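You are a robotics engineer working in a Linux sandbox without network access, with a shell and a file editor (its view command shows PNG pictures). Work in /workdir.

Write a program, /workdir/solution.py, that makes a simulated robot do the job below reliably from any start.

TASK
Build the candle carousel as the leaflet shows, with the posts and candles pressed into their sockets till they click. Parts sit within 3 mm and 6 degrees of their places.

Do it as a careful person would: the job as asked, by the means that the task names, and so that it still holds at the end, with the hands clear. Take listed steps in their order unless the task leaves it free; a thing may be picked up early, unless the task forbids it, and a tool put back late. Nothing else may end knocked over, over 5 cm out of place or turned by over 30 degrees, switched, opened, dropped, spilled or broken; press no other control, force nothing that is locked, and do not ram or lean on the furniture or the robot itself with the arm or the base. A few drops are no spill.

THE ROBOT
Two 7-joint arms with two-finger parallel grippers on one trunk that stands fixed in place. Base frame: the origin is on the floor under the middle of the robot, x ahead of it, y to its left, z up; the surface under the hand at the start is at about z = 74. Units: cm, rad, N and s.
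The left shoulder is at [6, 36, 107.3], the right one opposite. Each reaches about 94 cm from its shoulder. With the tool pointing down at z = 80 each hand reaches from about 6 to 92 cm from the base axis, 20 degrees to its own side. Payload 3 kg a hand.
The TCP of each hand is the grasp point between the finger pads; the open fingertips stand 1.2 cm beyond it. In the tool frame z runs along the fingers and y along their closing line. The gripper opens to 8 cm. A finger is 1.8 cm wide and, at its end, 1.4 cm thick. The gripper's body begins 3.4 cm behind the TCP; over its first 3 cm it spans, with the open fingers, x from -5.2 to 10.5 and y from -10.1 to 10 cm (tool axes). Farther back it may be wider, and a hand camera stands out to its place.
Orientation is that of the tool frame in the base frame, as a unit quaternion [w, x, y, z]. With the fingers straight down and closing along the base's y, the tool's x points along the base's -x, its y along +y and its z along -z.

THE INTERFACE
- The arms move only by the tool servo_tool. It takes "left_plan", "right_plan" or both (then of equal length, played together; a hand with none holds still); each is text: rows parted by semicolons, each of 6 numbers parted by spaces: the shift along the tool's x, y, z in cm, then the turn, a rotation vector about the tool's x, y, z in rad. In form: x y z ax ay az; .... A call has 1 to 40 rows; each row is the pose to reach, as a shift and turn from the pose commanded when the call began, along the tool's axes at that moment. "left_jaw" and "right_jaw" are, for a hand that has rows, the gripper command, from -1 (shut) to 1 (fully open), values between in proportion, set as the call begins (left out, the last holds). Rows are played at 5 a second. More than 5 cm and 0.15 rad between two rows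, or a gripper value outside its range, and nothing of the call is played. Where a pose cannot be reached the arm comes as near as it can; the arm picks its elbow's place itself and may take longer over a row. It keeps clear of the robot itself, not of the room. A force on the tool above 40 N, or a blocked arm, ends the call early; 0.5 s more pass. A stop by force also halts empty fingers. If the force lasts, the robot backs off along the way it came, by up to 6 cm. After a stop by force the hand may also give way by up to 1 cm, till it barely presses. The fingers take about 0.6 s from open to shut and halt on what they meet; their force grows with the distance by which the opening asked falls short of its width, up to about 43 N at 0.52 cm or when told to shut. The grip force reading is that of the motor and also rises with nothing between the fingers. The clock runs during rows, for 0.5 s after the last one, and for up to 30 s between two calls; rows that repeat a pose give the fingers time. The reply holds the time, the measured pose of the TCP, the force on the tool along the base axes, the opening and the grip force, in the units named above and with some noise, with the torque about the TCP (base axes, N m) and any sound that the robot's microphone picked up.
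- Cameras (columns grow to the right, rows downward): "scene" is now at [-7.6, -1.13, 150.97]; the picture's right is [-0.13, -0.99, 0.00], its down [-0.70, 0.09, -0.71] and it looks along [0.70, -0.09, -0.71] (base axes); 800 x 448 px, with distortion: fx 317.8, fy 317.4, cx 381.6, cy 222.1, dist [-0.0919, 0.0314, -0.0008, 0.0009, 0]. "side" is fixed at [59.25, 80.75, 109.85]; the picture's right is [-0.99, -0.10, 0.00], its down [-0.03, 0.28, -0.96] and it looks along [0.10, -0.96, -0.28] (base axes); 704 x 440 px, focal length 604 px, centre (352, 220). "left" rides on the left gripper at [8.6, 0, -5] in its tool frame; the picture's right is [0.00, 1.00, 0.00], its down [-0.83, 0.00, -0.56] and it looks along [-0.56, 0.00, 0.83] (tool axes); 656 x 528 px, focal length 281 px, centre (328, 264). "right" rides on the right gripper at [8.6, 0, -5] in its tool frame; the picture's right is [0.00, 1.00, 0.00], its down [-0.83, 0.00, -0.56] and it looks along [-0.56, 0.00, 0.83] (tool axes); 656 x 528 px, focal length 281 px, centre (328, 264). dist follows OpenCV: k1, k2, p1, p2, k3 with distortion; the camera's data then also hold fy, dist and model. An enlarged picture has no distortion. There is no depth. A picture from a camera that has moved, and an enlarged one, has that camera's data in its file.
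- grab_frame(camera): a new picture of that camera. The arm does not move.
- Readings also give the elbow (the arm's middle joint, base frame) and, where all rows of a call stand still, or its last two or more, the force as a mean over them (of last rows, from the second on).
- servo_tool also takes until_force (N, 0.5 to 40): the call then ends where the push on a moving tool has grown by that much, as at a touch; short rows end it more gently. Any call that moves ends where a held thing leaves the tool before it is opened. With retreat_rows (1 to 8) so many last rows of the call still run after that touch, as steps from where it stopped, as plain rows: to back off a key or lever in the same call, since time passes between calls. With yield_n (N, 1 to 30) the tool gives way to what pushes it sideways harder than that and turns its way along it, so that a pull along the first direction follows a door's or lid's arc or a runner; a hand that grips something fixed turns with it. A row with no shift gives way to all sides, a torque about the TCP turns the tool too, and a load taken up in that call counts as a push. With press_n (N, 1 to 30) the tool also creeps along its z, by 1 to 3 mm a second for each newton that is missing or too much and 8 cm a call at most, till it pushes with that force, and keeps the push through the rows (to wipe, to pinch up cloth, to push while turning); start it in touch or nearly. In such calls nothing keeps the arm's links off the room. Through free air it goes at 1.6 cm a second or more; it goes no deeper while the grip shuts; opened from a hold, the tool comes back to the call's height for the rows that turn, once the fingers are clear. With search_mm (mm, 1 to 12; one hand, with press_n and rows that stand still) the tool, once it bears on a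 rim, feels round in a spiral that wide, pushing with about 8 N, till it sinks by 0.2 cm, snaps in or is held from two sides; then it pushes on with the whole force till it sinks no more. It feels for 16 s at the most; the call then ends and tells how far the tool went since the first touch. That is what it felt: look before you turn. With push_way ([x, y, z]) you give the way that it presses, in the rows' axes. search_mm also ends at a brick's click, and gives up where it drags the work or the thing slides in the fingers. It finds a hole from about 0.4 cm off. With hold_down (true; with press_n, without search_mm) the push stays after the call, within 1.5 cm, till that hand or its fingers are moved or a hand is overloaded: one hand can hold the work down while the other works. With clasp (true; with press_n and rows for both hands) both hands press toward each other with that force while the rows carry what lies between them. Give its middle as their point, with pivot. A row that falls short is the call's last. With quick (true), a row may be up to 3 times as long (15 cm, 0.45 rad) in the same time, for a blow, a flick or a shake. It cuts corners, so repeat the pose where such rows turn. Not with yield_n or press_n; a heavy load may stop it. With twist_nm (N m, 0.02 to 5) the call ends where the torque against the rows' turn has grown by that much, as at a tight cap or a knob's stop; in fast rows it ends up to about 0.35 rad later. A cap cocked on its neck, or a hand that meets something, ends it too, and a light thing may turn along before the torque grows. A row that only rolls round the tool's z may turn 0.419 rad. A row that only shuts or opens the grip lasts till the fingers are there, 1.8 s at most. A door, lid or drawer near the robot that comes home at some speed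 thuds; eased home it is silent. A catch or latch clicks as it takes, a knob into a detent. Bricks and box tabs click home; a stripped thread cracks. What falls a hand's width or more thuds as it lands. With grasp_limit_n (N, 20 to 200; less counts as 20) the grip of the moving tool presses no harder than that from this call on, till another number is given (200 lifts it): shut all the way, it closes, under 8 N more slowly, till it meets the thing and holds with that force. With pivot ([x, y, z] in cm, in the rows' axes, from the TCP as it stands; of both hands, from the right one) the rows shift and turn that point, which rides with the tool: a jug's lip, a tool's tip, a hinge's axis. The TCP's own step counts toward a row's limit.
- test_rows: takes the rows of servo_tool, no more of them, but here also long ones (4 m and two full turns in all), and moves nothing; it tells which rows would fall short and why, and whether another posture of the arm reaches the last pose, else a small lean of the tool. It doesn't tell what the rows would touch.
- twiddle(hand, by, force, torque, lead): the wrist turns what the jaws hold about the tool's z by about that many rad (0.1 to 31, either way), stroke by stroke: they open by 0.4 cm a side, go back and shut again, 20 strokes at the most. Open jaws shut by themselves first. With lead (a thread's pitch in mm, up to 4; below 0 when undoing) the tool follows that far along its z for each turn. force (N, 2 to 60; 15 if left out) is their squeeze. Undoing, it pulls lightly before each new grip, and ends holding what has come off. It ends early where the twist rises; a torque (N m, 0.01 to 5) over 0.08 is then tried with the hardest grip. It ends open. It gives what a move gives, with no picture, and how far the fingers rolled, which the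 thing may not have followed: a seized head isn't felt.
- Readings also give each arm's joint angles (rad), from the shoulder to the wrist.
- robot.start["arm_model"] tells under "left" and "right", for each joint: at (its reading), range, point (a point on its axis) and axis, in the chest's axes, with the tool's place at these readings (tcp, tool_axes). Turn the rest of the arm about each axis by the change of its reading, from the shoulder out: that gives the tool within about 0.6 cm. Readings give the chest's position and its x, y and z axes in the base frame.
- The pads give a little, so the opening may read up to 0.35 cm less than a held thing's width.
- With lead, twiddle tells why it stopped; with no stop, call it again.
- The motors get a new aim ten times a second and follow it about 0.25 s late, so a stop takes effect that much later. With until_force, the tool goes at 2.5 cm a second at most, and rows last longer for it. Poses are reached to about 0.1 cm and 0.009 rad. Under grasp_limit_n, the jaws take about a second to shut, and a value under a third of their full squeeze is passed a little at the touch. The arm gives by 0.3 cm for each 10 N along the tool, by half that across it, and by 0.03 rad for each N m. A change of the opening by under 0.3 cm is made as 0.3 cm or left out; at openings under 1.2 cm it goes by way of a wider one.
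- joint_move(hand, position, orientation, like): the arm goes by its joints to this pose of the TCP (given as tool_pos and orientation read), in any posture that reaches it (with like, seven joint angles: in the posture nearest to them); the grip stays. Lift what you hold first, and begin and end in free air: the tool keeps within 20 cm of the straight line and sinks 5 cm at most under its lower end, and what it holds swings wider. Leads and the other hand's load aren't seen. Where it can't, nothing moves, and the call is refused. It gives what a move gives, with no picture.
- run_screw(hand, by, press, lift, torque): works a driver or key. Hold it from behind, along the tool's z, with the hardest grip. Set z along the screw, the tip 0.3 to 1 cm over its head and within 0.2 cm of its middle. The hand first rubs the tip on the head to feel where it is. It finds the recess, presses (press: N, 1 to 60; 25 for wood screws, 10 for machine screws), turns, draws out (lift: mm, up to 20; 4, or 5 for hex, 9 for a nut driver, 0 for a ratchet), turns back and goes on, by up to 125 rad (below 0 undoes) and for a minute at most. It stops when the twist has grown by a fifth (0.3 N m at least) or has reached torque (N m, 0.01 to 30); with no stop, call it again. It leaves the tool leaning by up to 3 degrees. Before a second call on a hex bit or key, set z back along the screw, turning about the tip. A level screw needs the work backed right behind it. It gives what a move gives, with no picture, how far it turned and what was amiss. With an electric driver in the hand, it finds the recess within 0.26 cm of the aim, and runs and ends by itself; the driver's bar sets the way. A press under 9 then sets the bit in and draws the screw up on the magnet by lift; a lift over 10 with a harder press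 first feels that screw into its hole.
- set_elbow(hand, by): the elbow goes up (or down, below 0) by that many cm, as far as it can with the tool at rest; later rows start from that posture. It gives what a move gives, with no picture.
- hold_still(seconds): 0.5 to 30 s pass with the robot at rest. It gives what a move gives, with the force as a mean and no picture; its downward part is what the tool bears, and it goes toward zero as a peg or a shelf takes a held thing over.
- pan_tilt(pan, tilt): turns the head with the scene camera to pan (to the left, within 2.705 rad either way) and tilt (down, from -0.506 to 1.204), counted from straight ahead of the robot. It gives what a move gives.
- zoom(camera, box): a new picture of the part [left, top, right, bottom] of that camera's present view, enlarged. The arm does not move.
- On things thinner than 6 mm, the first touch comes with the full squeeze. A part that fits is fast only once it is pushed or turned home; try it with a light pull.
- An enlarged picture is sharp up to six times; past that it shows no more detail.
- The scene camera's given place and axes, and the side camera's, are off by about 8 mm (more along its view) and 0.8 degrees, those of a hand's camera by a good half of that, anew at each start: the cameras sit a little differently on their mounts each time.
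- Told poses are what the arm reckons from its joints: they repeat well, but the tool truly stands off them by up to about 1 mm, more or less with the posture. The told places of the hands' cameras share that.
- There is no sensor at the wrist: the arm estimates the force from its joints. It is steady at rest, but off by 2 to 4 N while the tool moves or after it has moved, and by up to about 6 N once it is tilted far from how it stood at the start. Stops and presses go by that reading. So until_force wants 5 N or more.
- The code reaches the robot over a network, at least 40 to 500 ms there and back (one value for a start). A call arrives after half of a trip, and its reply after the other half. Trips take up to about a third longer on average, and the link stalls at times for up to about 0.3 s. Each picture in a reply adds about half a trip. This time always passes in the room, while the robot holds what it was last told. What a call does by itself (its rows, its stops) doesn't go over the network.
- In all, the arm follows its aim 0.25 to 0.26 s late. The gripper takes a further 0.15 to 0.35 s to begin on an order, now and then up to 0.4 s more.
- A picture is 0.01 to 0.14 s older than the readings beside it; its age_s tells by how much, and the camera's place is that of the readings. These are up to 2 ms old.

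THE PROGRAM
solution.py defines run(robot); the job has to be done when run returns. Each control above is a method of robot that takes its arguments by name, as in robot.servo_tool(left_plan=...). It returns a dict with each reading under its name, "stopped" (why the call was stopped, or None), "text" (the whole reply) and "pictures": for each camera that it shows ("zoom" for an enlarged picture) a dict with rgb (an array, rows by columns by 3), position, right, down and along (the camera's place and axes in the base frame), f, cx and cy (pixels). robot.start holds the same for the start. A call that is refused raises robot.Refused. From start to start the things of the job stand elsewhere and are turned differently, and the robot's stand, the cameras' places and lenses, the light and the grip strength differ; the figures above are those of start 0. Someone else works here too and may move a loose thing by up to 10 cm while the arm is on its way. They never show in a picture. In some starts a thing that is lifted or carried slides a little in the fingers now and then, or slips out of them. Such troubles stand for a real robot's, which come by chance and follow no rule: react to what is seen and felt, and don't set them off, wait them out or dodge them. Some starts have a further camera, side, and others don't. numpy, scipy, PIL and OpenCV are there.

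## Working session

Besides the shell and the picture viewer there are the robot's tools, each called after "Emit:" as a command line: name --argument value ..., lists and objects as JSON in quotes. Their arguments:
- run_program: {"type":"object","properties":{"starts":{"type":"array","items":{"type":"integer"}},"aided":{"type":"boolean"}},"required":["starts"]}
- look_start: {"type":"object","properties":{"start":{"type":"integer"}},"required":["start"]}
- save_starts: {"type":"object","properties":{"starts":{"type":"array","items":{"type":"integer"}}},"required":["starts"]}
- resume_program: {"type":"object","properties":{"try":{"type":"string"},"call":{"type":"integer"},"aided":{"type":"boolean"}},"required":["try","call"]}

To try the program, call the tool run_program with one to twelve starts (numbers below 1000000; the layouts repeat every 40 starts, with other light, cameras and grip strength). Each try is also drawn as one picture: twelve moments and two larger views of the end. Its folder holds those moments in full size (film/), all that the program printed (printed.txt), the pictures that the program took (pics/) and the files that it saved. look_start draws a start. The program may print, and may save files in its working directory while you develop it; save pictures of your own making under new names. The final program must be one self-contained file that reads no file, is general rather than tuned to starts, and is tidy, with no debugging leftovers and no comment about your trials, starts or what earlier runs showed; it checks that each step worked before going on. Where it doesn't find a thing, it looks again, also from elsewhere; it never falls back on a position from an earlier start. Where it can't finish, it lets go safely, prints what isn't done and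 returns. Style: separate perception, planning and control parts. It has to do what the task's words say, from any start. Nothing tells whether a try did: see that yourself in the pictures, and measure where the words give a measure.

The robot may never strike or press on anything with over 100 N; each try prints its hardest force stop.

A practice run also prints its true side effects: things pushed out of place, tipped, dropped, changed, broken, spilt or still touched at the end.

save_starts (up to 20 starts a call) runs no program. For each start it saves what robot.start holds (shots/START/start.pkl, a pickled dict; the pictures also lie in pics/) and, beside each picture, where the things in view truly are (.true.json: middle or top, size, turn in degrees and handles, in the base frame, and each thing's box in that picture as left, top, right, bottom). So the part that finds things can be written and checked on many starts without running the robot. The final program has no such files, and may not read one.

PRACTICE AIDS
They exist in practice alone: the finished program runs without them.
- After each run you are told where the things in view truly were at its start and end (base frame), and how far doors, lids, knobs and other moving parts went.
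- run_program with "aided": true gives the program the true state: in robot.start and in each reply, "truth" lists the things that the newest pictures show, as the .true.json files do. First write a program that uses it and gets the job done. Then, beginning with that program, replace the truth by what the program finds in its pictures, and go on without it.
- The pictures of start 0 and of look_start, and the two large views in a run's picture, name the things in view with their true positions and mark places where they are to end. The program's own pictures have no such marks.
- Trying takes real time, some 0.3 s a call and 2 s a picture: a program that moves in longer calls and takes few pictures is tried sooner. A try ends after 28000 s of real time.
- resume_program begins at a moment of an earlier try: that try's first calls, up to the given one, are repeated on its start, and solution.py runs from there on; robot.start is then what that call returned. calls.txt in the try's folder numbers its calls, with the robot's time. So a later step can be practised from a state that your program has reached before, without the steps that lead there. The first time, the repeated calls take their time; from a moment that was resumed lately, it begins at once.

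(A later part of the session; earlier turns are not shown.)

```bash
cd /workdir/dev/src; cat a_geom.py b_solids.py c_parts.py
```

```text
"""Builds the candle carousel as its leaflet shows.

The file has five parts: geometry, the shapes of the things, perception, planning and control,
followed by the job itself. Lengths are in cm, angles in rad, poses are 4 x 4 matrices.
"""
import contextlib
import copy
import functools
import itertools
import math

import cv2
import numpy as np
from numpy.linalg import inv
from scipy.spatial import ConvexHull, cKDTree
from scipy.spatial.distance import cdist
from scipy.spatial.transform import Rotation

# ======================================================================================
# Geometry
# ======================================================================================

DEG = math.pi / 180
EX, EY, EZ = np.eye(3)


def unit(v):
    v = np.asarray(v, float)
    return v / np.maximum(np.linalg.norm(v, axis=-1, keepdims=True), 1e-12)


def wrap(angle, period=2 * math.pi):
    return (angle + period / 2) % period - period / 2


def rot(vector):
    """Rotation matrix of a rotation vector."""
    return cv2.Rodrigues(np.asarray(vector, float))[0]


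def rotvec(matrix):
    return Rotation.from_matrix(matrix[:3, :3]).as_rotvec()


def swing(a, b):
    """The smallest rotation vector that turns direction a into direction b."""
    axis = np.cross(a, b)
    return unit(axis) * math.atan2(np.linalg.norm(axis), np.dot(a, b))


def pose(position=(0, 0, 0), rotation=None):
    result = np.eye(4)
    result[:3, 3] = position
    if rotation is not None:
        result[:3, :3] = rotation
    return result


def flat(x, y, z, yaw=0.0):
    """An upright pose."""
    return pose((x, y, z), rot(EZ * yaw))


def apply(frame, points):
    return np.asarray(points, float) @ frame[:3, :3].T + frame[:3, 3]


def shifted(frame, shift):
    return pose(frame[:3, 3] + shift, frame[:3, :3])


def turned(frame, vector, about):
    """The frame after a turn by a rotation vector about a point."""
    matrix = rot(vector)
    return pose(about + matrix @ (frame[:3, 3] - about), matrix @ frame[:3, :3])


def yaw_of(frame):
    return math.atan2(frame[1, 0] - frame[0, 1], frame[0, 0] + frame[1, 1])


def lean_of(frame):
    """Angle between the frame's z and the vertical."""
    return math.acos(np.clip(frame[2, 2], -1, 1))


def tilt_of(tool):
    """Angle between the fingers and straight down."""
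    return math.pi - lean_of(tool)


def drawn_back(tool, distance):
    return tool @ pose(-distance * EZ)


def tool_axes(heading, tilt=0.0):
    """Fingers down, tipped by tilt toward heading; the hand's camera looks toward heading."""
    return rot(EZ * heading) @ rot(-EY * tilt) @ np.diag([-1.0, 1.0, -1.0])


# ======================================================================================
# Shapes
# ======================================================================================

class Edges:
    """Sample points on edges, with their tangents and the normals of the two faces that meet."""

    def __init__(self, point, tangent, normal_a, normal_b, colour):
        count = len(point)
        self.point = np.reshape(point, (-1, 3))
        self.tangent, self.normal_a, self.normal_b = (
            np.broadcast_to(v, (count, 3)) for v in (tangent, normal_a, normal_b))
        self.colour = np.broadcast_to(colour, count)

    def fields(self):
        return self.point, self.tangent, self.normal_a, self.normal_b, self.colour

    def take(self, which):
        return Edges(*(field[which] for field in self.fields()))

    def moved(self, frame):
        turn = frame[:3, :3].T
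        return Edges(apply(frame, self.point), self.tangent @ turn, self.normal_a @ turn,
                     self.normal_b @ turn, self.colour)

    @staticmethod
    def join(many):
        many = [NO_EDGES, *many]
        return Edges(*(np.concatenate(field) for field in zip(*(e.fields() for e in many))))


NO_EDGES = Edges(np.zeros((0, 3)), EX, EX, EX, 0)
SAMPLE_STEP = 0.15


def spread(length, step=SAMPLE_STEP, most=40):
    """Evenly spread fractions of a length, clear of its two ends."""
    count = int(np.clip(length / step, 1, most))
    return (np.arange(count) + 0.5) / count


def line_edge(start, end, normal_a, normal_b, colour):
    start, end = np.asarray(start, float), np.asarray(end, float)
    along = spread(np.linalg.norm(end - start))[:, None]
    return Edges(start + along * (end - start), unit(end - start), normal_a, normal_b, colour)


def circle_edge(centre, radius, normal_a, normal_b, colour):
    """A level circle; each normal is given as (radial, vertical)."""
    angle = 2 * math.pi * spread(max(2 * math.pi * radius, 2.4), most=90)
    radial = np.c_[np.cos(angle), np.sin(angle), 0 * angle]
    return Edges(centre + radius * radial, np.cross(EZ, radial),
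                 normal_a[0] * radial + normal_a[1] * EZ,
                 normal_b[0] * radial + normal_b[1] * EZ, colour)


class Lathe:
    """A turned solid. Its profile runs in (radius, height) from its foot up and over its top."""
    CELL = 0.02

    def __init__(self, profile, colour, at=(0, 0)):
        self.profile = np.array(profile, float)
        self.colour = colour
        self.at = np.array([*at, 0.0])
        run = np.diff(self.profile, axis=0)
        self.normals = unit(np.c_[run[:, 1], -run[:, 0]])
        radius, low, high = self.profile[:, 0].max(), *np.sort(self.profile[:, 1])[[0, -1]]
        self.bounds = self.at + [[-radius, -radius, low], [radius, radius, high]]
        cells = np.round((self.profile - [0, low]) / self.CELL).astype(np.int32)
        self.mask = np.zeros(cells.max(0)[::-1] + 2, np.uint8)
        cv2.fillPoly(self.mask, [cells], 1)
        self.corners = Edges.join(
            circle_edge(self.at + z * EZ, r, a, b, colour)
            for (r, z), a, b in zip(self.profile[1:], self.normals, self.normals[1:])
            if a[0] * b[1] - a[1] * b[0] > 0.1 and r > 0.1)

    def contains(self, points):
        local = points - self.at
        column = np.round(np.hypot(local[:, 0], local[:, 1]) / self.CELL).astype(int)
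        row = np.round((local[:, 2] - self.bounds[0, 2]) / self.CELL).astype(int)
        return self.mask[np.clip(row, -1, len(self.mask) - 1),
                         np.minimum(column, self.mask.shape[1] - 1)] > 0

    def edges(self, eye):
        """The corners, and the lines where the curved faces turn away from the eye."""
        found = [self.corners]
        x, y, height = eye - self.at
        for start, end, (out, up) in zip(self.profile, self.profile[1:], self.normals):
            if out < 0.05:
                continue
            cosine = (start[0] - up * (height - start[1]) / out) / max(math.hypot(x, y), 1e-6)
            if abs(cosine) < 1:
                for angle in math.atan2(y, x) + math.acos(cosine) * np.array([-1, 1]):
                    radial = np.array([math.cos(angle), math.sin(angle), 0])
                    normal = out * radial + up * EZ
                    ends = [self.at + r * radial + z * EZ for r, z in (start, end)]
                    found.append(line_edge(*ends, normal, normal, self.colour))
        return Edges.join(found)

    def surface(self, step):
        points = []
        for start, end in zip(self.profile, self.profile[1:]):
            for share in np.r_[0, spread(np.linalg.norm(end - start), step)]:
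                r, z = start + share * (end - start)
                angle = 2 * math.pi * spread(2 * math.pi * r, min(step, r + 0.01), most=90)
                points.append(self.at + np.c_[r * np.cos(angle), r * np.sin(angle), z + 0 * angle])
        return np.concatenate(points)


class Block:
    """A convex solid, given by its corners."""

    def __init__(self, corners, colour):
        corners = np.array(corners, float)
        hull = ConvexHull(corners)
        self.colour = colour
        self.triangles = corners[hull.simplices]
        self.planes = np.unique(hull.equations.round(6), axis=0)
        self.tips = corners
        self.bounds = np.array([corners.min(0), corners.max(0)])
        normals = hull.equations[:, :3]
        self.corners = Edges.join(
            line_edge(*corners[np.delete(hull.simplices[face], side)], normals[face],
                      normals[other], colour)
            for face, others in enumerate(hull.neighbors) for side, other in enumerate(others)
            if face < other and normals[face] @ normals[other] < 0.995)

    @staticmethod
    def box(xs, ys, zs, colour):
        return Block(list(itertools.product(xs, ys, zs)), colour)

    def distance(self, points):
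        """A lower bound of each point's distance from the solid, below zero inside it."""
        return (points @ self.planes[:, :3].T + self.planes[:, 3]).max(-1)

    def contains(self, points):
        return self.distance(points) < 0

    def edges(self, eye):
        return self.corners

    def surface(self, step):
        points = []
        for a, b, c in self.triangles:
            count = math.ceil(max(np.linalg.norm(b - a), np.linalg.norm(c - a)) / step)
            i, j = np.triu_indices(count + 1)
            points.append(a + np.outer(i, b - a) / count + np.outer(count - j, c - a) / count)
        return np.concatenate(points)


class Shape:
    """Solids, the rims of holes in them, and solids that take up room but give no usable edges."""

    def __init__(self, solids, rims=(), plain=(), step=0.4):
        self.drawn = list(solids)
        self.solids = [*solids, *plain]
        self.rims = Edges.join(rims)
        surfaces = [solid.surface(step) for solid in self.solids]
        points = np.concatenate(surfaces)
        colours = np.repeat([solid.colour for solid in self.solids], [len(s) for s in surfaces])
        kept = np.unique(np.floor(points / step), axis=0, return_index=True)[1]
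        self.cloud, self.colours = points[kept], colours[kept]
        self.colour = np.bincount(self.colours).argmax()
        self.centre = self.cloud[self.colours == self.colour].mean(0)
        low = np.min([s.bounds[0] for s in self.solids], axis=0)
        high = np.max([s.bounds[1] for s in self.solids], axis=0)
        self.bounds = np.array([low, high])
        self.middle = (low + high) / 2
        self.radius = np.linalg.norm(high - low) / 2

    def edges(self, eye):
        return Edges.join([self.rims, *(solid.edges(eye) for solid in self.drawn)])

    def hides(self, points, eye):
        """Which of the points lie behind the shape as seen from the eye."""
        hidden = np.zeros(len(points), bool)
        length = np.linalg.norm(eye - points, axis=1)
        way = (eye - points) / length[:, None]
        way[np.abs(way) < 1e-9] = 1e-9
        for solid in self.solids:
            low, high = (solid.bounds[:, None] - points) / way
            enter = np.maximum(np.minimum(low, high).max(1), 0.12)
            leave = np.minimum(np.maximum(low, high).min(1), length)
            rays = np.flatnonzero((enter < leave) & ~hidden)
            if len(rays):
                along = enter[rays, None] + np.outer(leave[rays] - enter[rays], spread(2.4))
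                probes = points[rays, None] + along[..., None] * way[rays, None]
                hidden[rays] = solid.contains(probes.reshape(-1, 3)).reshape(len(rays), -1).any(1)
        return hidden


class Thing:
    """A shape at a pose in the base frame."""

    def __init__(self, shape, at):
        self.shape, self.at = shape, at

    def point(self, *local):
        return apply(self.at, local)

    @property
    def middle(self):
        return apply(self.at, self.shape.middle)

    @property
    def cloud(self):
        return apply(self.at, self.shape.cloud)

    def hides(self, points, eye):
        way = unit(points - eye)
        offset = self.middle - eye
        hidden = np.linalg.norm(np.cross(way, offset), axis=1) < self.shape.radius
        if hidden.any():
            back = inv(self.at)
            hidden[hidden] = self.shape.hides(apply(back, points[hidden]), apply(back, eye))
        return hidden


# ======================================================================================
# The kit and the hand
# ======================================================================================

WOOD, WALNUT, BRASS, TIMBER, RED, GREEN, GREY = range(7)    # TIMBER is wood of any shade
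TABLE = 74.0
WORK_AREA = (54, 94), (-58, 58)    # what the arms can reach of the table, in x and y
SIGNS = (-1, 1)
SIXTHS = np.arange(6) * 60 * DEG


def cup(outer, lip, bore, low, high, colour, at):
    """A socket with a chamfered mouth."""
    return Lathe([(bore, low), (outer, low), (outer, high), (lip, high),
                  (bore, high - lip + bore), (bore, low)], colour, at)


def square_rim(frame, half, colour):
    sides = [frame @ flat(0, 0, 0, quarter * 90 * DEG) for quarter in range(4)]
    return Edges.join(line_edge((half, -half, 0), (half, half, 0), EZ, -EX, colour).moved(side)
                      for side in sides)


POST_PLACES = [(7.6 * x, 0) for x in SIGNS]
CANDLE_PLACES = [(5.0 * x, 7.3 * y) for x in SIGNS for y in SIGNS]
TREE_PLACES = [(0, 3.7 * y) for y in SIGNS]
VANE_PLACES = [flat(0, 0, 17.0, angle) @ flat(2.2, 0, 0) for angle in SIXTHS]
SHOULDER = 13.5         # of a post, above its foot
SOCKET_FLOOR = 1.98     # above the base's foot
PIN_COLLAR = 2.45
SPINDLE_FOOT = 1.3      # above the turntable's foot
BLADE = [(3.0, 0.8), (8.35, 2.11), (8.85, 2.04), (9.17, 1.75), (9.68, 0.12)]

BASE_SHAPE = Shape(
    [Lathe([(0, 0), (10.68, 0), (10.78, 0.1), (10.78, 1.85), (10.63, 1.98), (0, 1.98)], WALNUT),
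     Lathe([(0, 1.98), (1.4, 1.98), (1.4, 2.45), (0.29, 2.45), (0.29, 3.3), (0.15, 3.55),
            (0, 3.55)], BRASS),
     *(cup(1.21, 0.85, 0.71, 1.98, 3.35, WOOD, at) for at in POST_PLACES),
     *(cup(0.95, 0.75, 0.63, 1.98, 3.35, BRASS, at) for at in CANDLE_PLACES)], step=0.5)
TURNTABLE_SHAPE = Shape(
    [Lathe([(0, 0), (5.4, 0), (5.4, 0.7), (0, 0.7)], WOOD),
     Lathe([(0.27, 0.7), (1.1, 0.7), (1.1, 3.0), (0.79, 3.0), (0.27, 2.4), (0.27, 0.7)], WOOD),
     *(cup(1.35, 1.12, 1.05, 0.7, 1.15, RED, at) for at in TREE_PLACES)])
TREE_SHAPE = Shape(
    [Lathe([(0, 0), (0.97, 0), (0.97, 1.7), (0, 1.7)], WALNUT),
     Lathe([(0, 1.7), (1.58, 1.7), (1.58, 2.34), (0.88, 3.12), (1.235, 3.12), (1.235, 3.72),
            (0.65, 4.42), (0.885, 4.42), (0.885, 5.0), (0.2, 6.15), (0, 6.15)], GREEN)], step=0.3)
POST_SHAPE = Shape(
    [Lathe([(0, 0), (0.59, 0), (0.69, 0.08), (0.69, SHOULDER), (0.39, SHOULDER), (0.39, 14.85),
            (0.18, 15.2), (0, 15.2)], WOOD)], step=0.3)
CANDLE_SHAPE = Shape(
    [Lathe([(0, 0), (0.5, 0), (0.59, 0.05), (0.59, 6.15), (0.16, 7.0), (0, 7.0)], RED)],
    plain=[Lathe([(0, 7.0), (0.06, 7.0), (0.06, 7.7), (0, 7.7)], GREY)], step=0.3)
CROSSBAR_SHAPE = Shape(
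    [Block.box((-9.2, 9.2), (-1.1, 1.1), (0, 1.2), RED)],
    [circle_edge(np.array([x, 0, z]), radius, (0, up), (-1, 0), RED)
     for x, radius in ((-7.6, 0.45), (0, 0.28), (7.6, 0.45)) for z, up in ((0, -1), (1.2, 1))])
SPINDLE_SHAPE = Shape(
    [Lathe([(0, 0), (0.06, 0), (0.225, 0.35), (0.225, 15.2), (0, 15.2)], BRASS),
     Lathe([(0, 15.2), (3.09, 15.2), (3.09, 17.0), (0, 17.0)], WOOD),
     Lathe([(0, 17.0), (0.68, 17.0), (0.68, 18.55), (0.3, 19.1), (0, 19.1)], RED)],
    [square_rim(place, 0.315, WOOD) for place in VANE_PLACES], step=0.3)
VANE_SHAPE = Shape(
    [Block([(x * half, y * half, z) for half, z in ((0.297, 0), (0.297, -1.04), (0.2, -1.19))
            for x in SIGNS for y in SIGNS], WOOD),
     Block.box((-0.48, 3.6), (-0.49, 0.49), (0, 1.1), WOOD),
     Block([rot(0.56 * EX) @ (x, y * half, 0.1 * z) + 0.55 * EZ
            for x, half in BLADE for y in SIGNS for z in SIGNS], WOOD)], step=0.3)


class Grip:
    """A point of a part that the fingers can take, and how far the tool may be tipped for it, in
    degrees and the best first. The shut fingers read up to the width, and up to give less."""

    def __init__(self, point, width, pitches=(0,), give=0.4):
        self.point, self.width, self.give = np.array(point, float), width, give
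        self.pitches = np.array(pitches) * DEG
        self.opening = width + 1.5


class Kind:
    """What is known of all parts of one kind. A part's z is up when it sits in its place.

    folds: how often it looks the same in a full turn about its z; 0 for a round part
    grips: those by which it can be put in its place
    spares: those for when it has fallen over; the first leaves the other hand the most room
    falls: the directions in the part that can point down when it has fallen over
    stands: whether it can stand upright on the table
    twin: a turn about its middle after which it looks nearly the same
    entry: how far above its place it first meets what takes it
    window: the radius round its foot that has to be seen to line it up
    flats: whether the fingers must close along the part's y
    clicks: whether it has to be pressed home
    droop: how far it tips about its y in the play of its socket, in degrees"""

    def __init__(self, name, shape, folds, grips, spares=(), falls=(), twin=None, entry=0.0,
                 window=3.0, flats=False, clicks=False, stands=True, droop=0.0):
        self.name, self.shape, self.folds = name, shape, folds
        self.grips, self.spares, self.twin = grips, spares, twin
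        self.entry, self.window, self.flats, self.clicks = entry, window, flats, clicks
        self.droop = pose(rotation=rot(droop * DEG * EY))
        self.proud = 0.45 if clicks else 0.25    # how high it may stand under a light push
        self.period = 2 * math.pi / folds if folds else 0.0
        self.long_axis = EX if flats else EZ
        self.rests = [(self.resting(down), 2 * math.pi) for down in falls]
        if stands:
            self.rests.append((flat(0, 0, TABLE), self.period))

    def resting(self, down):
        """A pose of the part on the table with this direction down."""
        turn = pose(rotation=rot(swing(unit(down), -EZ)))
        return shifted(turn, (TABLE - apply(turn, self.shape.cloud)[:, 2].min()) * EZ)

    def double(self, at):
        """The pose that is most easily mistaken for this one."""
        return at @ turned(np.eye(4), self.twin, self.shape.centre)

    def things(self, at):
        return [Thing(self.shape, at)]


def spare_grips(points, width, give=0.4):
    return [Grip(point, width, (0, 15, -15, 30, -30, 45, -45), give) for point in points]


END_OVER_END = math.pi * EY

BASE = Kind("base", BASE_SHAPE, 2, [Grip((7.6, 0, 3.5), 2.4)])
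TURNTABLE = Kind("turntable", TURNTABLE_SHAPE, 2, [Grip((0, 0, 2.6), 2.2, (0, 12))],
                 entry=1.15, window=9.5)
TREE = Kind("tree", TREE_SHAPE, 0,
            [Grip((0, 0, 4.1), 2.47, (0, 10, 20, 30)), Grip((0, 0, 5.5), 1.77, (0, 10, 20))],
            spare_grips([0.55 * EZ], 1.94) + spare_grips([2.0 * EZ], 3.16), [(1, 0, 0.26)],
            entry=0.45, window=4.0)
POST = Kind("post", POST_SHAPE, 0, [Grip((0, 0, 12.4), 1.38, (25, 32, 15, 0))],
            spare_grips(np.outer((5.5, 2, 8.5, 12), EZ), 1.38), [EX], END_OVER_END,
            entry=1.35, clicks=True)
CANDLE = Kind("candle", CANDLE_SHAPE, 0, [Grip((0, 0, 4.9), 1.18, (12, 20, 0))],
              spare_grips(np.outer((1.4, 0.5, 3, 5.3), EZ), 1.18), [EX], END_OVER_END,
              entry=1.35, clicks=True)
CROSSBAR = Kind("crossbar", CROSSBAR_SHAPE, 2, [Grip((0, 0, 1.45), 2.2, (0, 10))],
                spare_grips([(x, 0, 0.6) for x in (4.5, -4.5, 0)], 2.3, 1.5), [EY],
                math.pi / 2 * EX, entry=1.7, window=9.0, flats=True)
SPINDLE = Kind("spindle", SPINDLE_SHAPE, 6, [Grip((0, 0, 18.55), 1.36, (28, 33, 15, 0))],
               spare_grips(np.outer((12, 9, 6, 3), EZ), 0.45, 0.35), [EX, (1, 0, -0.195)],
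               entry=13.1, stands=False)
VANE = Kind("vane", VANE_SHAPE, 1, [Grip((1.7, 0, 1.58), 0.98, (0, 10, -10, 30, -30))],
            spare_grips([(-0.2, 0, 0.55), (1.7, 0, 0.55)], 1.9, 1.3),
            [(0, -0.4, 0.9), (0.15, 0.57, -0.81), (-0.11, 0.97, -0.21)], math.pi * EX,
            entry=1.2, window=3.8, flats=True, stands=False, droop=3.5)


class Rack:
    """A wooden block that holds parts ready; slots are pairs of a kind and a pose."""

    def __init__(self, name, size, slots):
        length, width, height = size
        self.name, self.slots = name, slots
        self.turns = (0, math.pi) if len({kind for kind, _ in slots}) > 1 else (0,)
        self.shape = Shape([Block.box((-length / 2, length / 2), (-width / 2, width / 2),
                                      (0, height), TIMBER)], step=0.6)

    def things(self, at):
        return [Thing(self.shape, at), *(Thing(kind.shape, at @ slot) for kind, slot in self.slots)]


RACKS = [
    Rack("post rack", (17.0, 4.0, 4.9),
         [(POST, flat(6.2, 0, 0.8)), (POST, flat(0.8, 0, 0.8)), (SPINDLE, flat(-6.1, 0, 0.75))]),
    Rack("vane rack", (26.0, 2.2, 3.55),
         [(VANE, flat(4.4 * i - 11, 0, 3.58, (90 if i % 2 else -90) * DEG) @ VANE.droop)
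          for i in range(6)]),
    Rack("candle rack", (21.0, 3.6, 2.9),
         [(CANDLE, flat(x, 0, 0.8)) for x in (-8.25, -2.75, 2.75, 8.25)]),
]

OPEN = 8.0


@functools.lru_cache(maxsize=None)
def hand_shape(gap, camera=True):
    """The room that a hand takes at this opening, in its tool frame."""
    def taper(*sections):
        corners = [(x * half, y, z) for half, ys, z in sections for x in SIGNS for y in ys]
        return Block(corners, GREY)

    solids = [taper((1.4, (-10.1, 10.1), -3.4), (2.1, (-10.1, 10.1), -5),
                    (2.9, (-10.1, 10.1), -9.8)),
              Block.box((-5.2, -2), (-1.4, 1.4), (-9, -4.1), GREY),
              Block.box((-4.8, 4.8), (-4.8, 4.8), (-26, -9.8), GREY)]
    if camera:
        solids.append(Block.box((2, 10.5), (-2.3, 2.3), (-9, -3.8), GREY))
    for side in SIGNS:
        def across(inner, outer):
            return side * (gap / 2 + inner), side * (gap / 2 + outer)

        solids += [taper((0.6, across(0, 1.4), 1.25), (0.9, across(0, 1.4), 0.95),
                         (0.9, across(0, 1.4), -0.5)),
                   taper((0.9, across(0.7, 1.5), -0.5), (1.05, across(1.2, 2.7), -2.3),
                         (1.05, across(1.2, 2.7), -3.4))]
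    return Shape([], plain=solids, step=0.6)
```

```bash
cd /workdir/dev/src; cat d_vision.py
```

```text
# ======================================================================================
# Perception
# ======================================================================================

def ramp(value, low, high):
    return np.clip((value - low) / (high - low), 0, 1)


def likeness(rgb):
    """For white-balanced pixels, how much each looks like each of the colours, from 0 to 1."""
    logs = np.log(np.maximum(rgb, 0) + 4)
    red, blue = logs[..., 0] - logs[..., 1], logs[..., 2] - logs[..., 1]
    warm = ramp(red, 0.0, 0.1) * ramp(-red, -0.65, -0.5)
    walnut = ramp(red + 0.45 * blue, 0.11, 0.18) * ramp(-rgb[..., 1], -125, -100)
    like = {
        WOOD: warm * ramp(-blue, 0.13, 0.23) * (1 - walnut) * ramp(blue, -1.0, -0.75),
        WALNUT: warm * ramp(red, 0.12, 0.2) * walnut,
        BRASS: warm * ramp(-blue, 0.4, 0.65),
        TIMBER: warm * ramp(-blue, 0.13, 0.23),
        RED: ramp(red, 0.45, 0.7),
        GREEN: ramp(-red, 0.12, 0.28) * ramp(-blue, 0.0, 0.15),
        GREY: ramp(-np.hypot(red, blue), -0.2, -0.12),
    }
    return np.stack([like[colour] for colour in sorted(like)], -1).astype(np.float32)


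class View:
    """An undistorted, white-balanced picture and the pose of its camera."""

    def __init__(self, picture, fix=np.eye(4), white=128.0, blockers=()):
        self.blockers = list(blockers)    # the hands, as they stood when it was taken
        axes = np.c_[picture["right"], picture["down"], picture["along"]]
        self.at = pose(picture["position"], Rotation.from_matrix(axes).as_matrix()) @ fix
        self.focal = float(picture["f"])
        self.centre = np.array([picture["cx"], picture["cy"]]) - 0.5
        self.rgb = (picture["rgb"] * (128 / np.asarray(white))).astype(np.float32)
        self.size = np.array(self.rgb.shape[1::-1])
        self.maps = {}

    @property
    def eye(self):
        return self.at[:3, 3]

    def project(self, points):
        """Pixel coordinates and depths."""
        local = (points - self.eye) @ self.at[:3, :3]
        depth = np.maximum(local[..., 2], 0.1)
        return self.centre + self.focal * local[..., :2] / depth[..., None], depth

    def shows(self, pixels, margin=0):
        return ((pixels >= margin) & (pixels <= self.size - 1 - margin)).all(-1)

    def merit(self, points):
        """How well the view shows these points: whole, large and clear of its own fingers."""
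        pixels, depth = self.project(points)
        slope = np.abs(pixels - self.centre) / self.focal
        fingers = (pixels[:, 1] > self.centre[1] + 0.3 * self.focal) & (slope[:, 0] > 0.3)
        return np.mean(self.shows(pixels) & ~fingers) ** 4 * np.mean(self.focal / depth) ** 0.5

    def window(self, points, margin):
        """The box of the picture's own proportions that shows the points with a margin."""
        pixels, depth = self.project(np.atleast_2d(points))
        border = (margin * self.focal / depth)[:, None]
        low = np.clip((pixels - border).min(0), 0, self.size)
        high = np.clip((pixels + border).max(0), 0, self.size)
        half = self.size / 2 * max(((high - low) / self.size).max(), 1 / 6)
        middle = np.clip((low + high) / 2, half, self.size - half)
        return [float(value) for value in (*(middle - half), *(middle + half))]

    def sample(self, pixels):
        """Colours at a two-dimensional array of pixel coordinates."""
        return cv2.remap(self.rgb, pixels.astype(np.float32), None, cv2.INTER_LINEAR,
                         borderMode=cv2.BORDER_REPLICATE)

    def like(self, pixels, colour, blur):
        """How much the picture, blurred by so many pixels, shows the colour at the pixels."""
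        level = max(0, round(2 * math.log2(max(blur, 0.7) / 0.7)))
        if level not in self.maps:
            maps = likeness(cv2.GaussianBlur(self.rgb, (0, 0), 0.6))
            maps = cv2.GaussianBlur(maps, (0, 0), 0.7 * 2 ** (level / 2))
            self.maps[level] = np.pad(maps, ((0, 1), (0, 1), (0, 0)))
        cell = np.clip(np.round(pixels), -1, self.size).astype(int)
        return self.maps[level][cell[..., 1], cell[..., 0], colour]


def without(view, things):
    """The view with these things painted over in the table's colour."""
    like = likeness(cv2.GaussianBlur(view.rgb, (0, 0), 0.6))
    view = copy.copy(view)
    view.rgb, view.maps = view.rgb.copy(), {}
    for thing in things:
        pixels, depth = view.project(thing.cloud)
        size = 2 * math.ceil(min(0.45 * view.focal / np.median(depth), 40)) + 1
        for colour in set(thing.shape.colours):
            columns, rows = pixels[view.shows(pixels) & (thing.shape.colours == colour)].T
            dots = np.zeros(like.shape[:2], np.uint8)
            dots[rows.astype(int), columns.astype(int)] = 1
            covered = cv2.dilate(dots, np.ones((size, size))) > 0
            view.rgb[covered & (like[..., colour] > 0.1)] = 128
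    return view


def table_colour(view):
    """The colour of the bare table, which fills most of the work area in the view."""
    pixels = view.project(grid(*WORK_AREA, 0.7) + TABLE * EZ)[0]
    colours = view.sample(pixels[view.shows(pixels)][None])[0]
    middle = np.median(colours, axis=0)
    for spread_of_table in (0.3, 0.2, 0.12):
        ratio = np.log((colours + 1) / middle)
        near = np.abs(ratio - 0.6 * ratio.mean(1, keepdims=True)).max(1) < spread_of_table
        middle = np.median(colours[near], axis=0)
    return middle


def some(indices, most):
    """At most so many of the indices, evenly spread."""
    return indices[np.linspace(0, len(indices) - 1, min(most, len(indices))).astype(int)]


def visible_edges(view, thing, blockers=(), most=450):
    """The thing's edges that the view shows, and which of them are outlines rather than creases."""
    edges = thing.shape.edges(apply(inv(thing.at), view.eye)).moved(thing.at)
    way = unit(view.eye - edges.point)
    facing = np.sort([(way * edges.normal_a).sum(1), (way * edges.normal_b).sum(1)], axis=0)
    outline = facing[0] < 0.02
    sharp = (edges.normal_a * edges.normal_b).sum(1) < 0.75
    usable = (facing[1] > -0.02) & (outline | sharp)
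    usable &= np.abs((way * edges.tangent).sum(1)) < 0.97
    chosen = some(np.flatnonzero(usable & view.shows(view.project(edges.point)[0], 4)), most)
    lifted = edges.point + 0.06 * unit(edges.normal_a + edges.normal_b)
    for blocker in dict.fromkeys([thing, *blockers, *view.blockers]):
        chosen = chosen[~blocker.hides(lifted[chosen], view.eye)]
    return edges.take(chosen), outline[chosen]


def across_edges(view, edges):
    """Unit vectors square to each edge and to the line of sight, pointing off the solid."""
    across = unit(np.cross(edges.tangent, view.eye - edges.point))
    outward = (across * (edges.normal_a + edges.normal_b)).sum(1)
    return across * np.where(outward < 0, -1, 1)[:, None]


class Template:
    """Points that a view should show in the colours of some things, and points beside the things
    that it should not."""

    def __init__(self, view, things, margin, blockers=()):
        self.view = view
        self.blur = 0.6 * margin * view.focal / view.project(things[0].middle)[1]
        points, colours, sides = [], [], []
        most = 400 // len(things)
        for thing in things:
            edges, outline = visible_edges(view, thing, [*things, *blockers], most)
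            points.append((edges.point + margin * across_edges(view, edges))[outline])
            colours.append(edges.colour[outline])
            sides.append(np.full(outline.sum(), -1))
            own = thing.shape.colours
            chosen = np.concatenate([some(np.flatnonzero(own == colour), most // 2)
                                     for colour in set(own) - {GREY}])
            cloud = thing.cloud
            for blocker in (*things, *blockers, *view.blockers):
                chosen = chosen[~blocker.hides(cloud[chosen], view.eye)]
            points.append(cloud[chosen])
            colours.append(own[chosen])
            sides.append(np.ones(len(chosen), int))
        self.points, self.colours, sides = map(np.concatenate, (points, colours, sides))
        group = 2 * self.colours + (sides > 0)
        share = np.maximum(np.bincount(group)[group], 12) * len(set(self.colours))
        self.weights = sides / share

    def scores(self, shifts):
        """From -1 to 1, how well the picture shows the things at each of these shifts."""
        pixels = self.view.project(self.points + np.asarray(shifts)[:, None])[0]
        return self.view.like(pixels, self.colours, self.blur) @ self.weights


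def grid(xs, ys, step):
    """Level shifts that cover these ranges."""
    steps = [np.linspace(low, high, round((high - low) / step) + 1) for low, high in (xs, ys)]
    return np.array([(x, y, 0.0) for x in steps[0] for y in steps[1]])


def lattice(axes, span, step):
    """Shifts of up to span either way along each of these directions."""
    steps = np.linspace(-span, span, 2 * round(span / step) + 1)
    return np.array(list(itertools.product(steps, repeat=len(axes)))) @ np.array(axes)


def best_match(views, build, poses, shifts, margin, blockers=()):
    """The score and the pose of the best match among the poses, each tried at all the shifts.

    build(pose) gives the things to look for."""
    scores = np.array([np.mean([Template(view, build(at), margin, blockers).scores(shifts)
                                for view in views], axis=0) for at in poses])
    which, shift = np.unravel_index(scores.argmax(), scores.shape)
    return scores.max(), shifted(poses[which], shifts[shift])


def apart(matches, count, distance):
    """The best few of these scored poses that are not at the same place."""
    chosen = []
    for score, at in sorted(matches, key=lambda match: -match[0]):
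        if len(chosen) < count and all(math.dist(at[:3, 3], other[:3, 3]) > distance
                                       for _, other in chosen):
            chosen.append((score, at))
    return chosen


def all_round(shape, rest, period, step):
    """Poses of a shape that lies as rest does, centred on the origin and turned about it so that
    its ends move by a step. It looks the same after a turn by period; 0 stands for any turn."""
    rest = shifted(rest, -apply(rest, shape.centre) * (1, 1, 0))
    radius = np.linalg.norm(apply(rest, shape.cloud)[:, :2], axis=1).max()
    yaws = np.arange(0, period, min(step / radius, 0.3 * step)) if period else [0.0]
    return [flat(0, 0, 0, yaw) @ rest for yaw in yaws]


def scan(view, shape, rest, period, places, count):
    """The likeliest poses, among these places, of a shape that lies as rest does."""
    poses = all_round(shape, rest, period, 1.6)
    pixels, depth = view.project(places + apply(rest, shape.centre)[2] * EZ)
    places = places[view.like(pixels, shape.colour, np.median(view.focal / depth) * 0.6) > 0.1]
    matches = []
    cells = np.floor(places / 18)
    for cell in np.unique(cells, axis=0):
        inside = places[(cells == cell).all(1)]
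        middle = inside.mean(0)
        for at in poses:
            at = shifted(at, middle)
            scores = Template(view, [Thing(shape, at)], 0.8).scores(inside - middle)
            matches += [(scores[i], shifted(at, inside[i] - middle))
                        for i in scores.argsort()[-12:]]
    return [at for _, at in apart(matches, count, 3)]


def best_views(views, thing):
    cloud = thing.cloud[::20]
    return sorted(views, key=lambda view: -view.merit(cloud))[:4]


def confirm(views, build, at, margin, span=1.2, turn=0.06):
    """The score and the pose of the best match within a span and a turn of a pose, in the views
    that show it best."""
    ranked = best_views(views, build(at)[0])
    poses = [turned(at, yaw * EZ, at[:3, 3]) for yaw in np.arange(-turn, turn + 0.01, 0.06)]
    return best_match(ranked, build, poses, grid((-span, span), (-span, span), 0.4), margin)


def climb(views, kind, at, blockers):
    """Turns and shifts a pose in ever smaller steps, as long as it matches the views better."""
    for step, span in ((0.5, 2.0), (0.3, 0.9), (0.2, 0.4)):
        angle = min(3 * step / kind.shape.radius, 0.3)
        for _ in range(4):
            middle, before = apply(at, kind.shape.middle), at
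            turns = [sign * angle * axis for axis in at[:3, :3].T[:3 if kind.folds else 2]
                     for sign in SIGNS]
            poses = [at, *(turned(at, turn, middle) for turn in turns)]
            score, at = best_match(views, kind.things, poses, lattice(np.eye(3), span, step),
                                   step, blockers)
            if np.allclose(at[:3, :3], before[:3, :3]):
                break
    return score, at


class Freedom:
    """Six unknowns of a fit: a shift and a turn that move things or views together.

    Each rider comes with the frame that the unknowns are counted in. The sigmas tell how far
    each unknown is expected to be from zero."""

    def __init__(self, sigmas, *riders):
        self.sigmas = np.maximum(sigmas, 1e-5)
        self.riders = {rider: inv(rider.at) @ frame for rider, frame in riders}
        self.total = np.eye(4)

    @property
    def value(self):
        return np.r_[self.total[:3, 3], rotvec(self.total)]

    def step(self, change):
        motion = pose(change[:3], rot(change[3:]))
        self.total = self.total @ motion
        for rider, offset in self.riders.items():
            rider.at = rider.at @ offset @ motion @ inv(offset)

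    def effect(self, rider, points, gradient):
        """How the unknowns change the measurements that have these gradients at these points."""
        if rider not in self.riders:
            return np.zeros((len(points), 6))
        frame = rider.at @ self.riders[rider]
        moment = np.cross(points - frame[:3, 3], gradient)
        return np.hstack([gradient @ frame[:3, :3], moment @ frame[:3, :3]])


class EdgeSearch:
    """The colour steps found along short lines across the edges of one thing in one view."""

    def __init__(self, view, thing, blockers, reach):
        self.view, self.thing = view, thing
        edges, self.outline = visible_edges(view, thing, blockers)
        self.count = len(edges.point)
        if not self.count:
            return
        self.points = edges.point
        self.pixels, depth = view.project(edges.point)
        self.scale = float(np.median(view.focal / depth))
        along = unit(view.project(edges.point + 0.01 * edges.tangent)[0] - self.pixels)
        self.across = along[:, ::-1] * [1, -1]
        outward = view.project(edges.point + 0.01 * across_edges(view, edges))[0] - self.pixels
        self.across *= np.where((outward * self.across).sum(1) < 0, -1, 1)[:, None]
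        inward = -((self.pixels - view.centre) * self.across).sum(1) / view.focal
        self.gradient = (np.c_[self.across, inward] @ view.at[:3, :3].T
                         * (view.focal / depth)[:, None])
        self.noise = math.hypot(0.45, 0.012 * self.scale)
        self._find_steps(along, edges.colour, int(np.clip(reach * self.scale, 4, 70)))

    def _find_steps(self, along, colour, reach):
        offsets = np.arange(-reach - 3, reach + 4)
        lines = self.pixels[:, None] + offsets[:, None] * self.across[:, None]
        profile = sum(self.view.sample(lines + 1.3 * k * along[:, None]) for k in (-1, 0, 1)) / 3
        profile = cv2.GaussianBlur(profile, (5, 1), 0.8)
        slope = np.gradient(profile, axis=1)
        level = cv2.blur(profile.mean(2), (7, 1)) + 20
        strength = np.hypot(slope.mean(2), 2.5 * slope.std(2)) / level
        before, middle, after = strength[:, 2:-4], strength[:, 3:-3], strength[:, 4:-2]
        like = likeness(profile)
        like[..., :RED] += 0.5 * like[..., :RED].max(-1, keepdims=True)
        like[..., BRASS] = np.maximum(like[..., BRASS], 0.5 * like[..., RED])    # it mirrors
        like = np.minimum(like[np.arange(self.count), :, colour], 1)
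        inside, outside = like[:, :-6], like[:, 6:]
        fitting = np.where(self.outline[:, None], (0.1 + 0.9 * inside) * (1 - 0.6 * outside),
                           0.1 + 0.4 * np.maximum(inside, outside))
        peak = (middle > before) & (middle >= after) & self.view.shows(lines[:, 3:-3], 2)
        self.weights = peak * fitting * middle ** 2 / (middle ** 2 + 0.035 ** 2)
        bend = np.minimum(before + after - 2 * middle, -1e-9)
        self.places = offsets[3:-3] + np.clip(0.5 * (before - after) / bend, -0.5, 0.5)

    def pull(self, expected, width):
        """Where the steps near the expected offsets lie, and how sure each of them is."""
        near = self.weights * np.exp(-0.5 * ((self.places - expected[:, None]) / width) ** 2)
        total = near.sum(1) + 1e-9
        return (near * self.places).sum(1) / total, total ** 2 / (total ** 2 + 0.12 ** 2)

    def support(self):
        """The share of the outline that has a step right where it should."""
        if not self.count or not self.outline.any():
            return 0.0
        return float(self.pull(np.zeros(self.count), 2 * self.noise)[1][self.outline].mean())


def fit_edges(views, things, freedoms, blockers=(), reach=0.5):
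    """Moves the freedoms' riders till the things' edges lie on the pictures' colour steps.

    Returns the searches of the last round."""
    prior = np.concatenate([freedom.sigmas for freedom in freedoms]) ** -2
    for span in (reach, max(reach / 2.5, 0.1), 0.1, 0):
        searches = [EdgeSearch(view, thing, [*things, *blockers], span)
                    for view in views for thing in things]
        searches = [search for search in searches if search.count >= 6]
        if not span or not searches:
            break
        jacobians = [np.hstack([f.effect(s.thing, s.points, s.gradient)
                                - f.effect(s.view, s.points, s.gradient) for f in freedoms])
                     for s in searches]
        so_far = np.concatenate([freedom.value for freedom in freedoms])
        change = np.zeros(len(prior))
        for share in np.repeat(0.5 * 0.62 ** np.arange(5), 2):
            normal, right = np.diag(prior), -prior * so_far
            for search, jacobian in zip(searches, jacobians):
                width = max(share * span * search.scale, 1.6 * search.noise)
                target, sure = search.pull(jacobian @ change, width)
                weight = sure * min(1, 40 / search.count) / (search.noise ** 2 + (width / 4) ** 2)
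                normal += jacobian.T @ (weight[:, None] * jacobian)
                right += jacobian.T @ (weight * target)
            change = np.linalg.solve(normal, right)
        for freedom, part in zip(freedoms, change.reshape(-1, 6)):
            freedom.step(part)
    return searches
```

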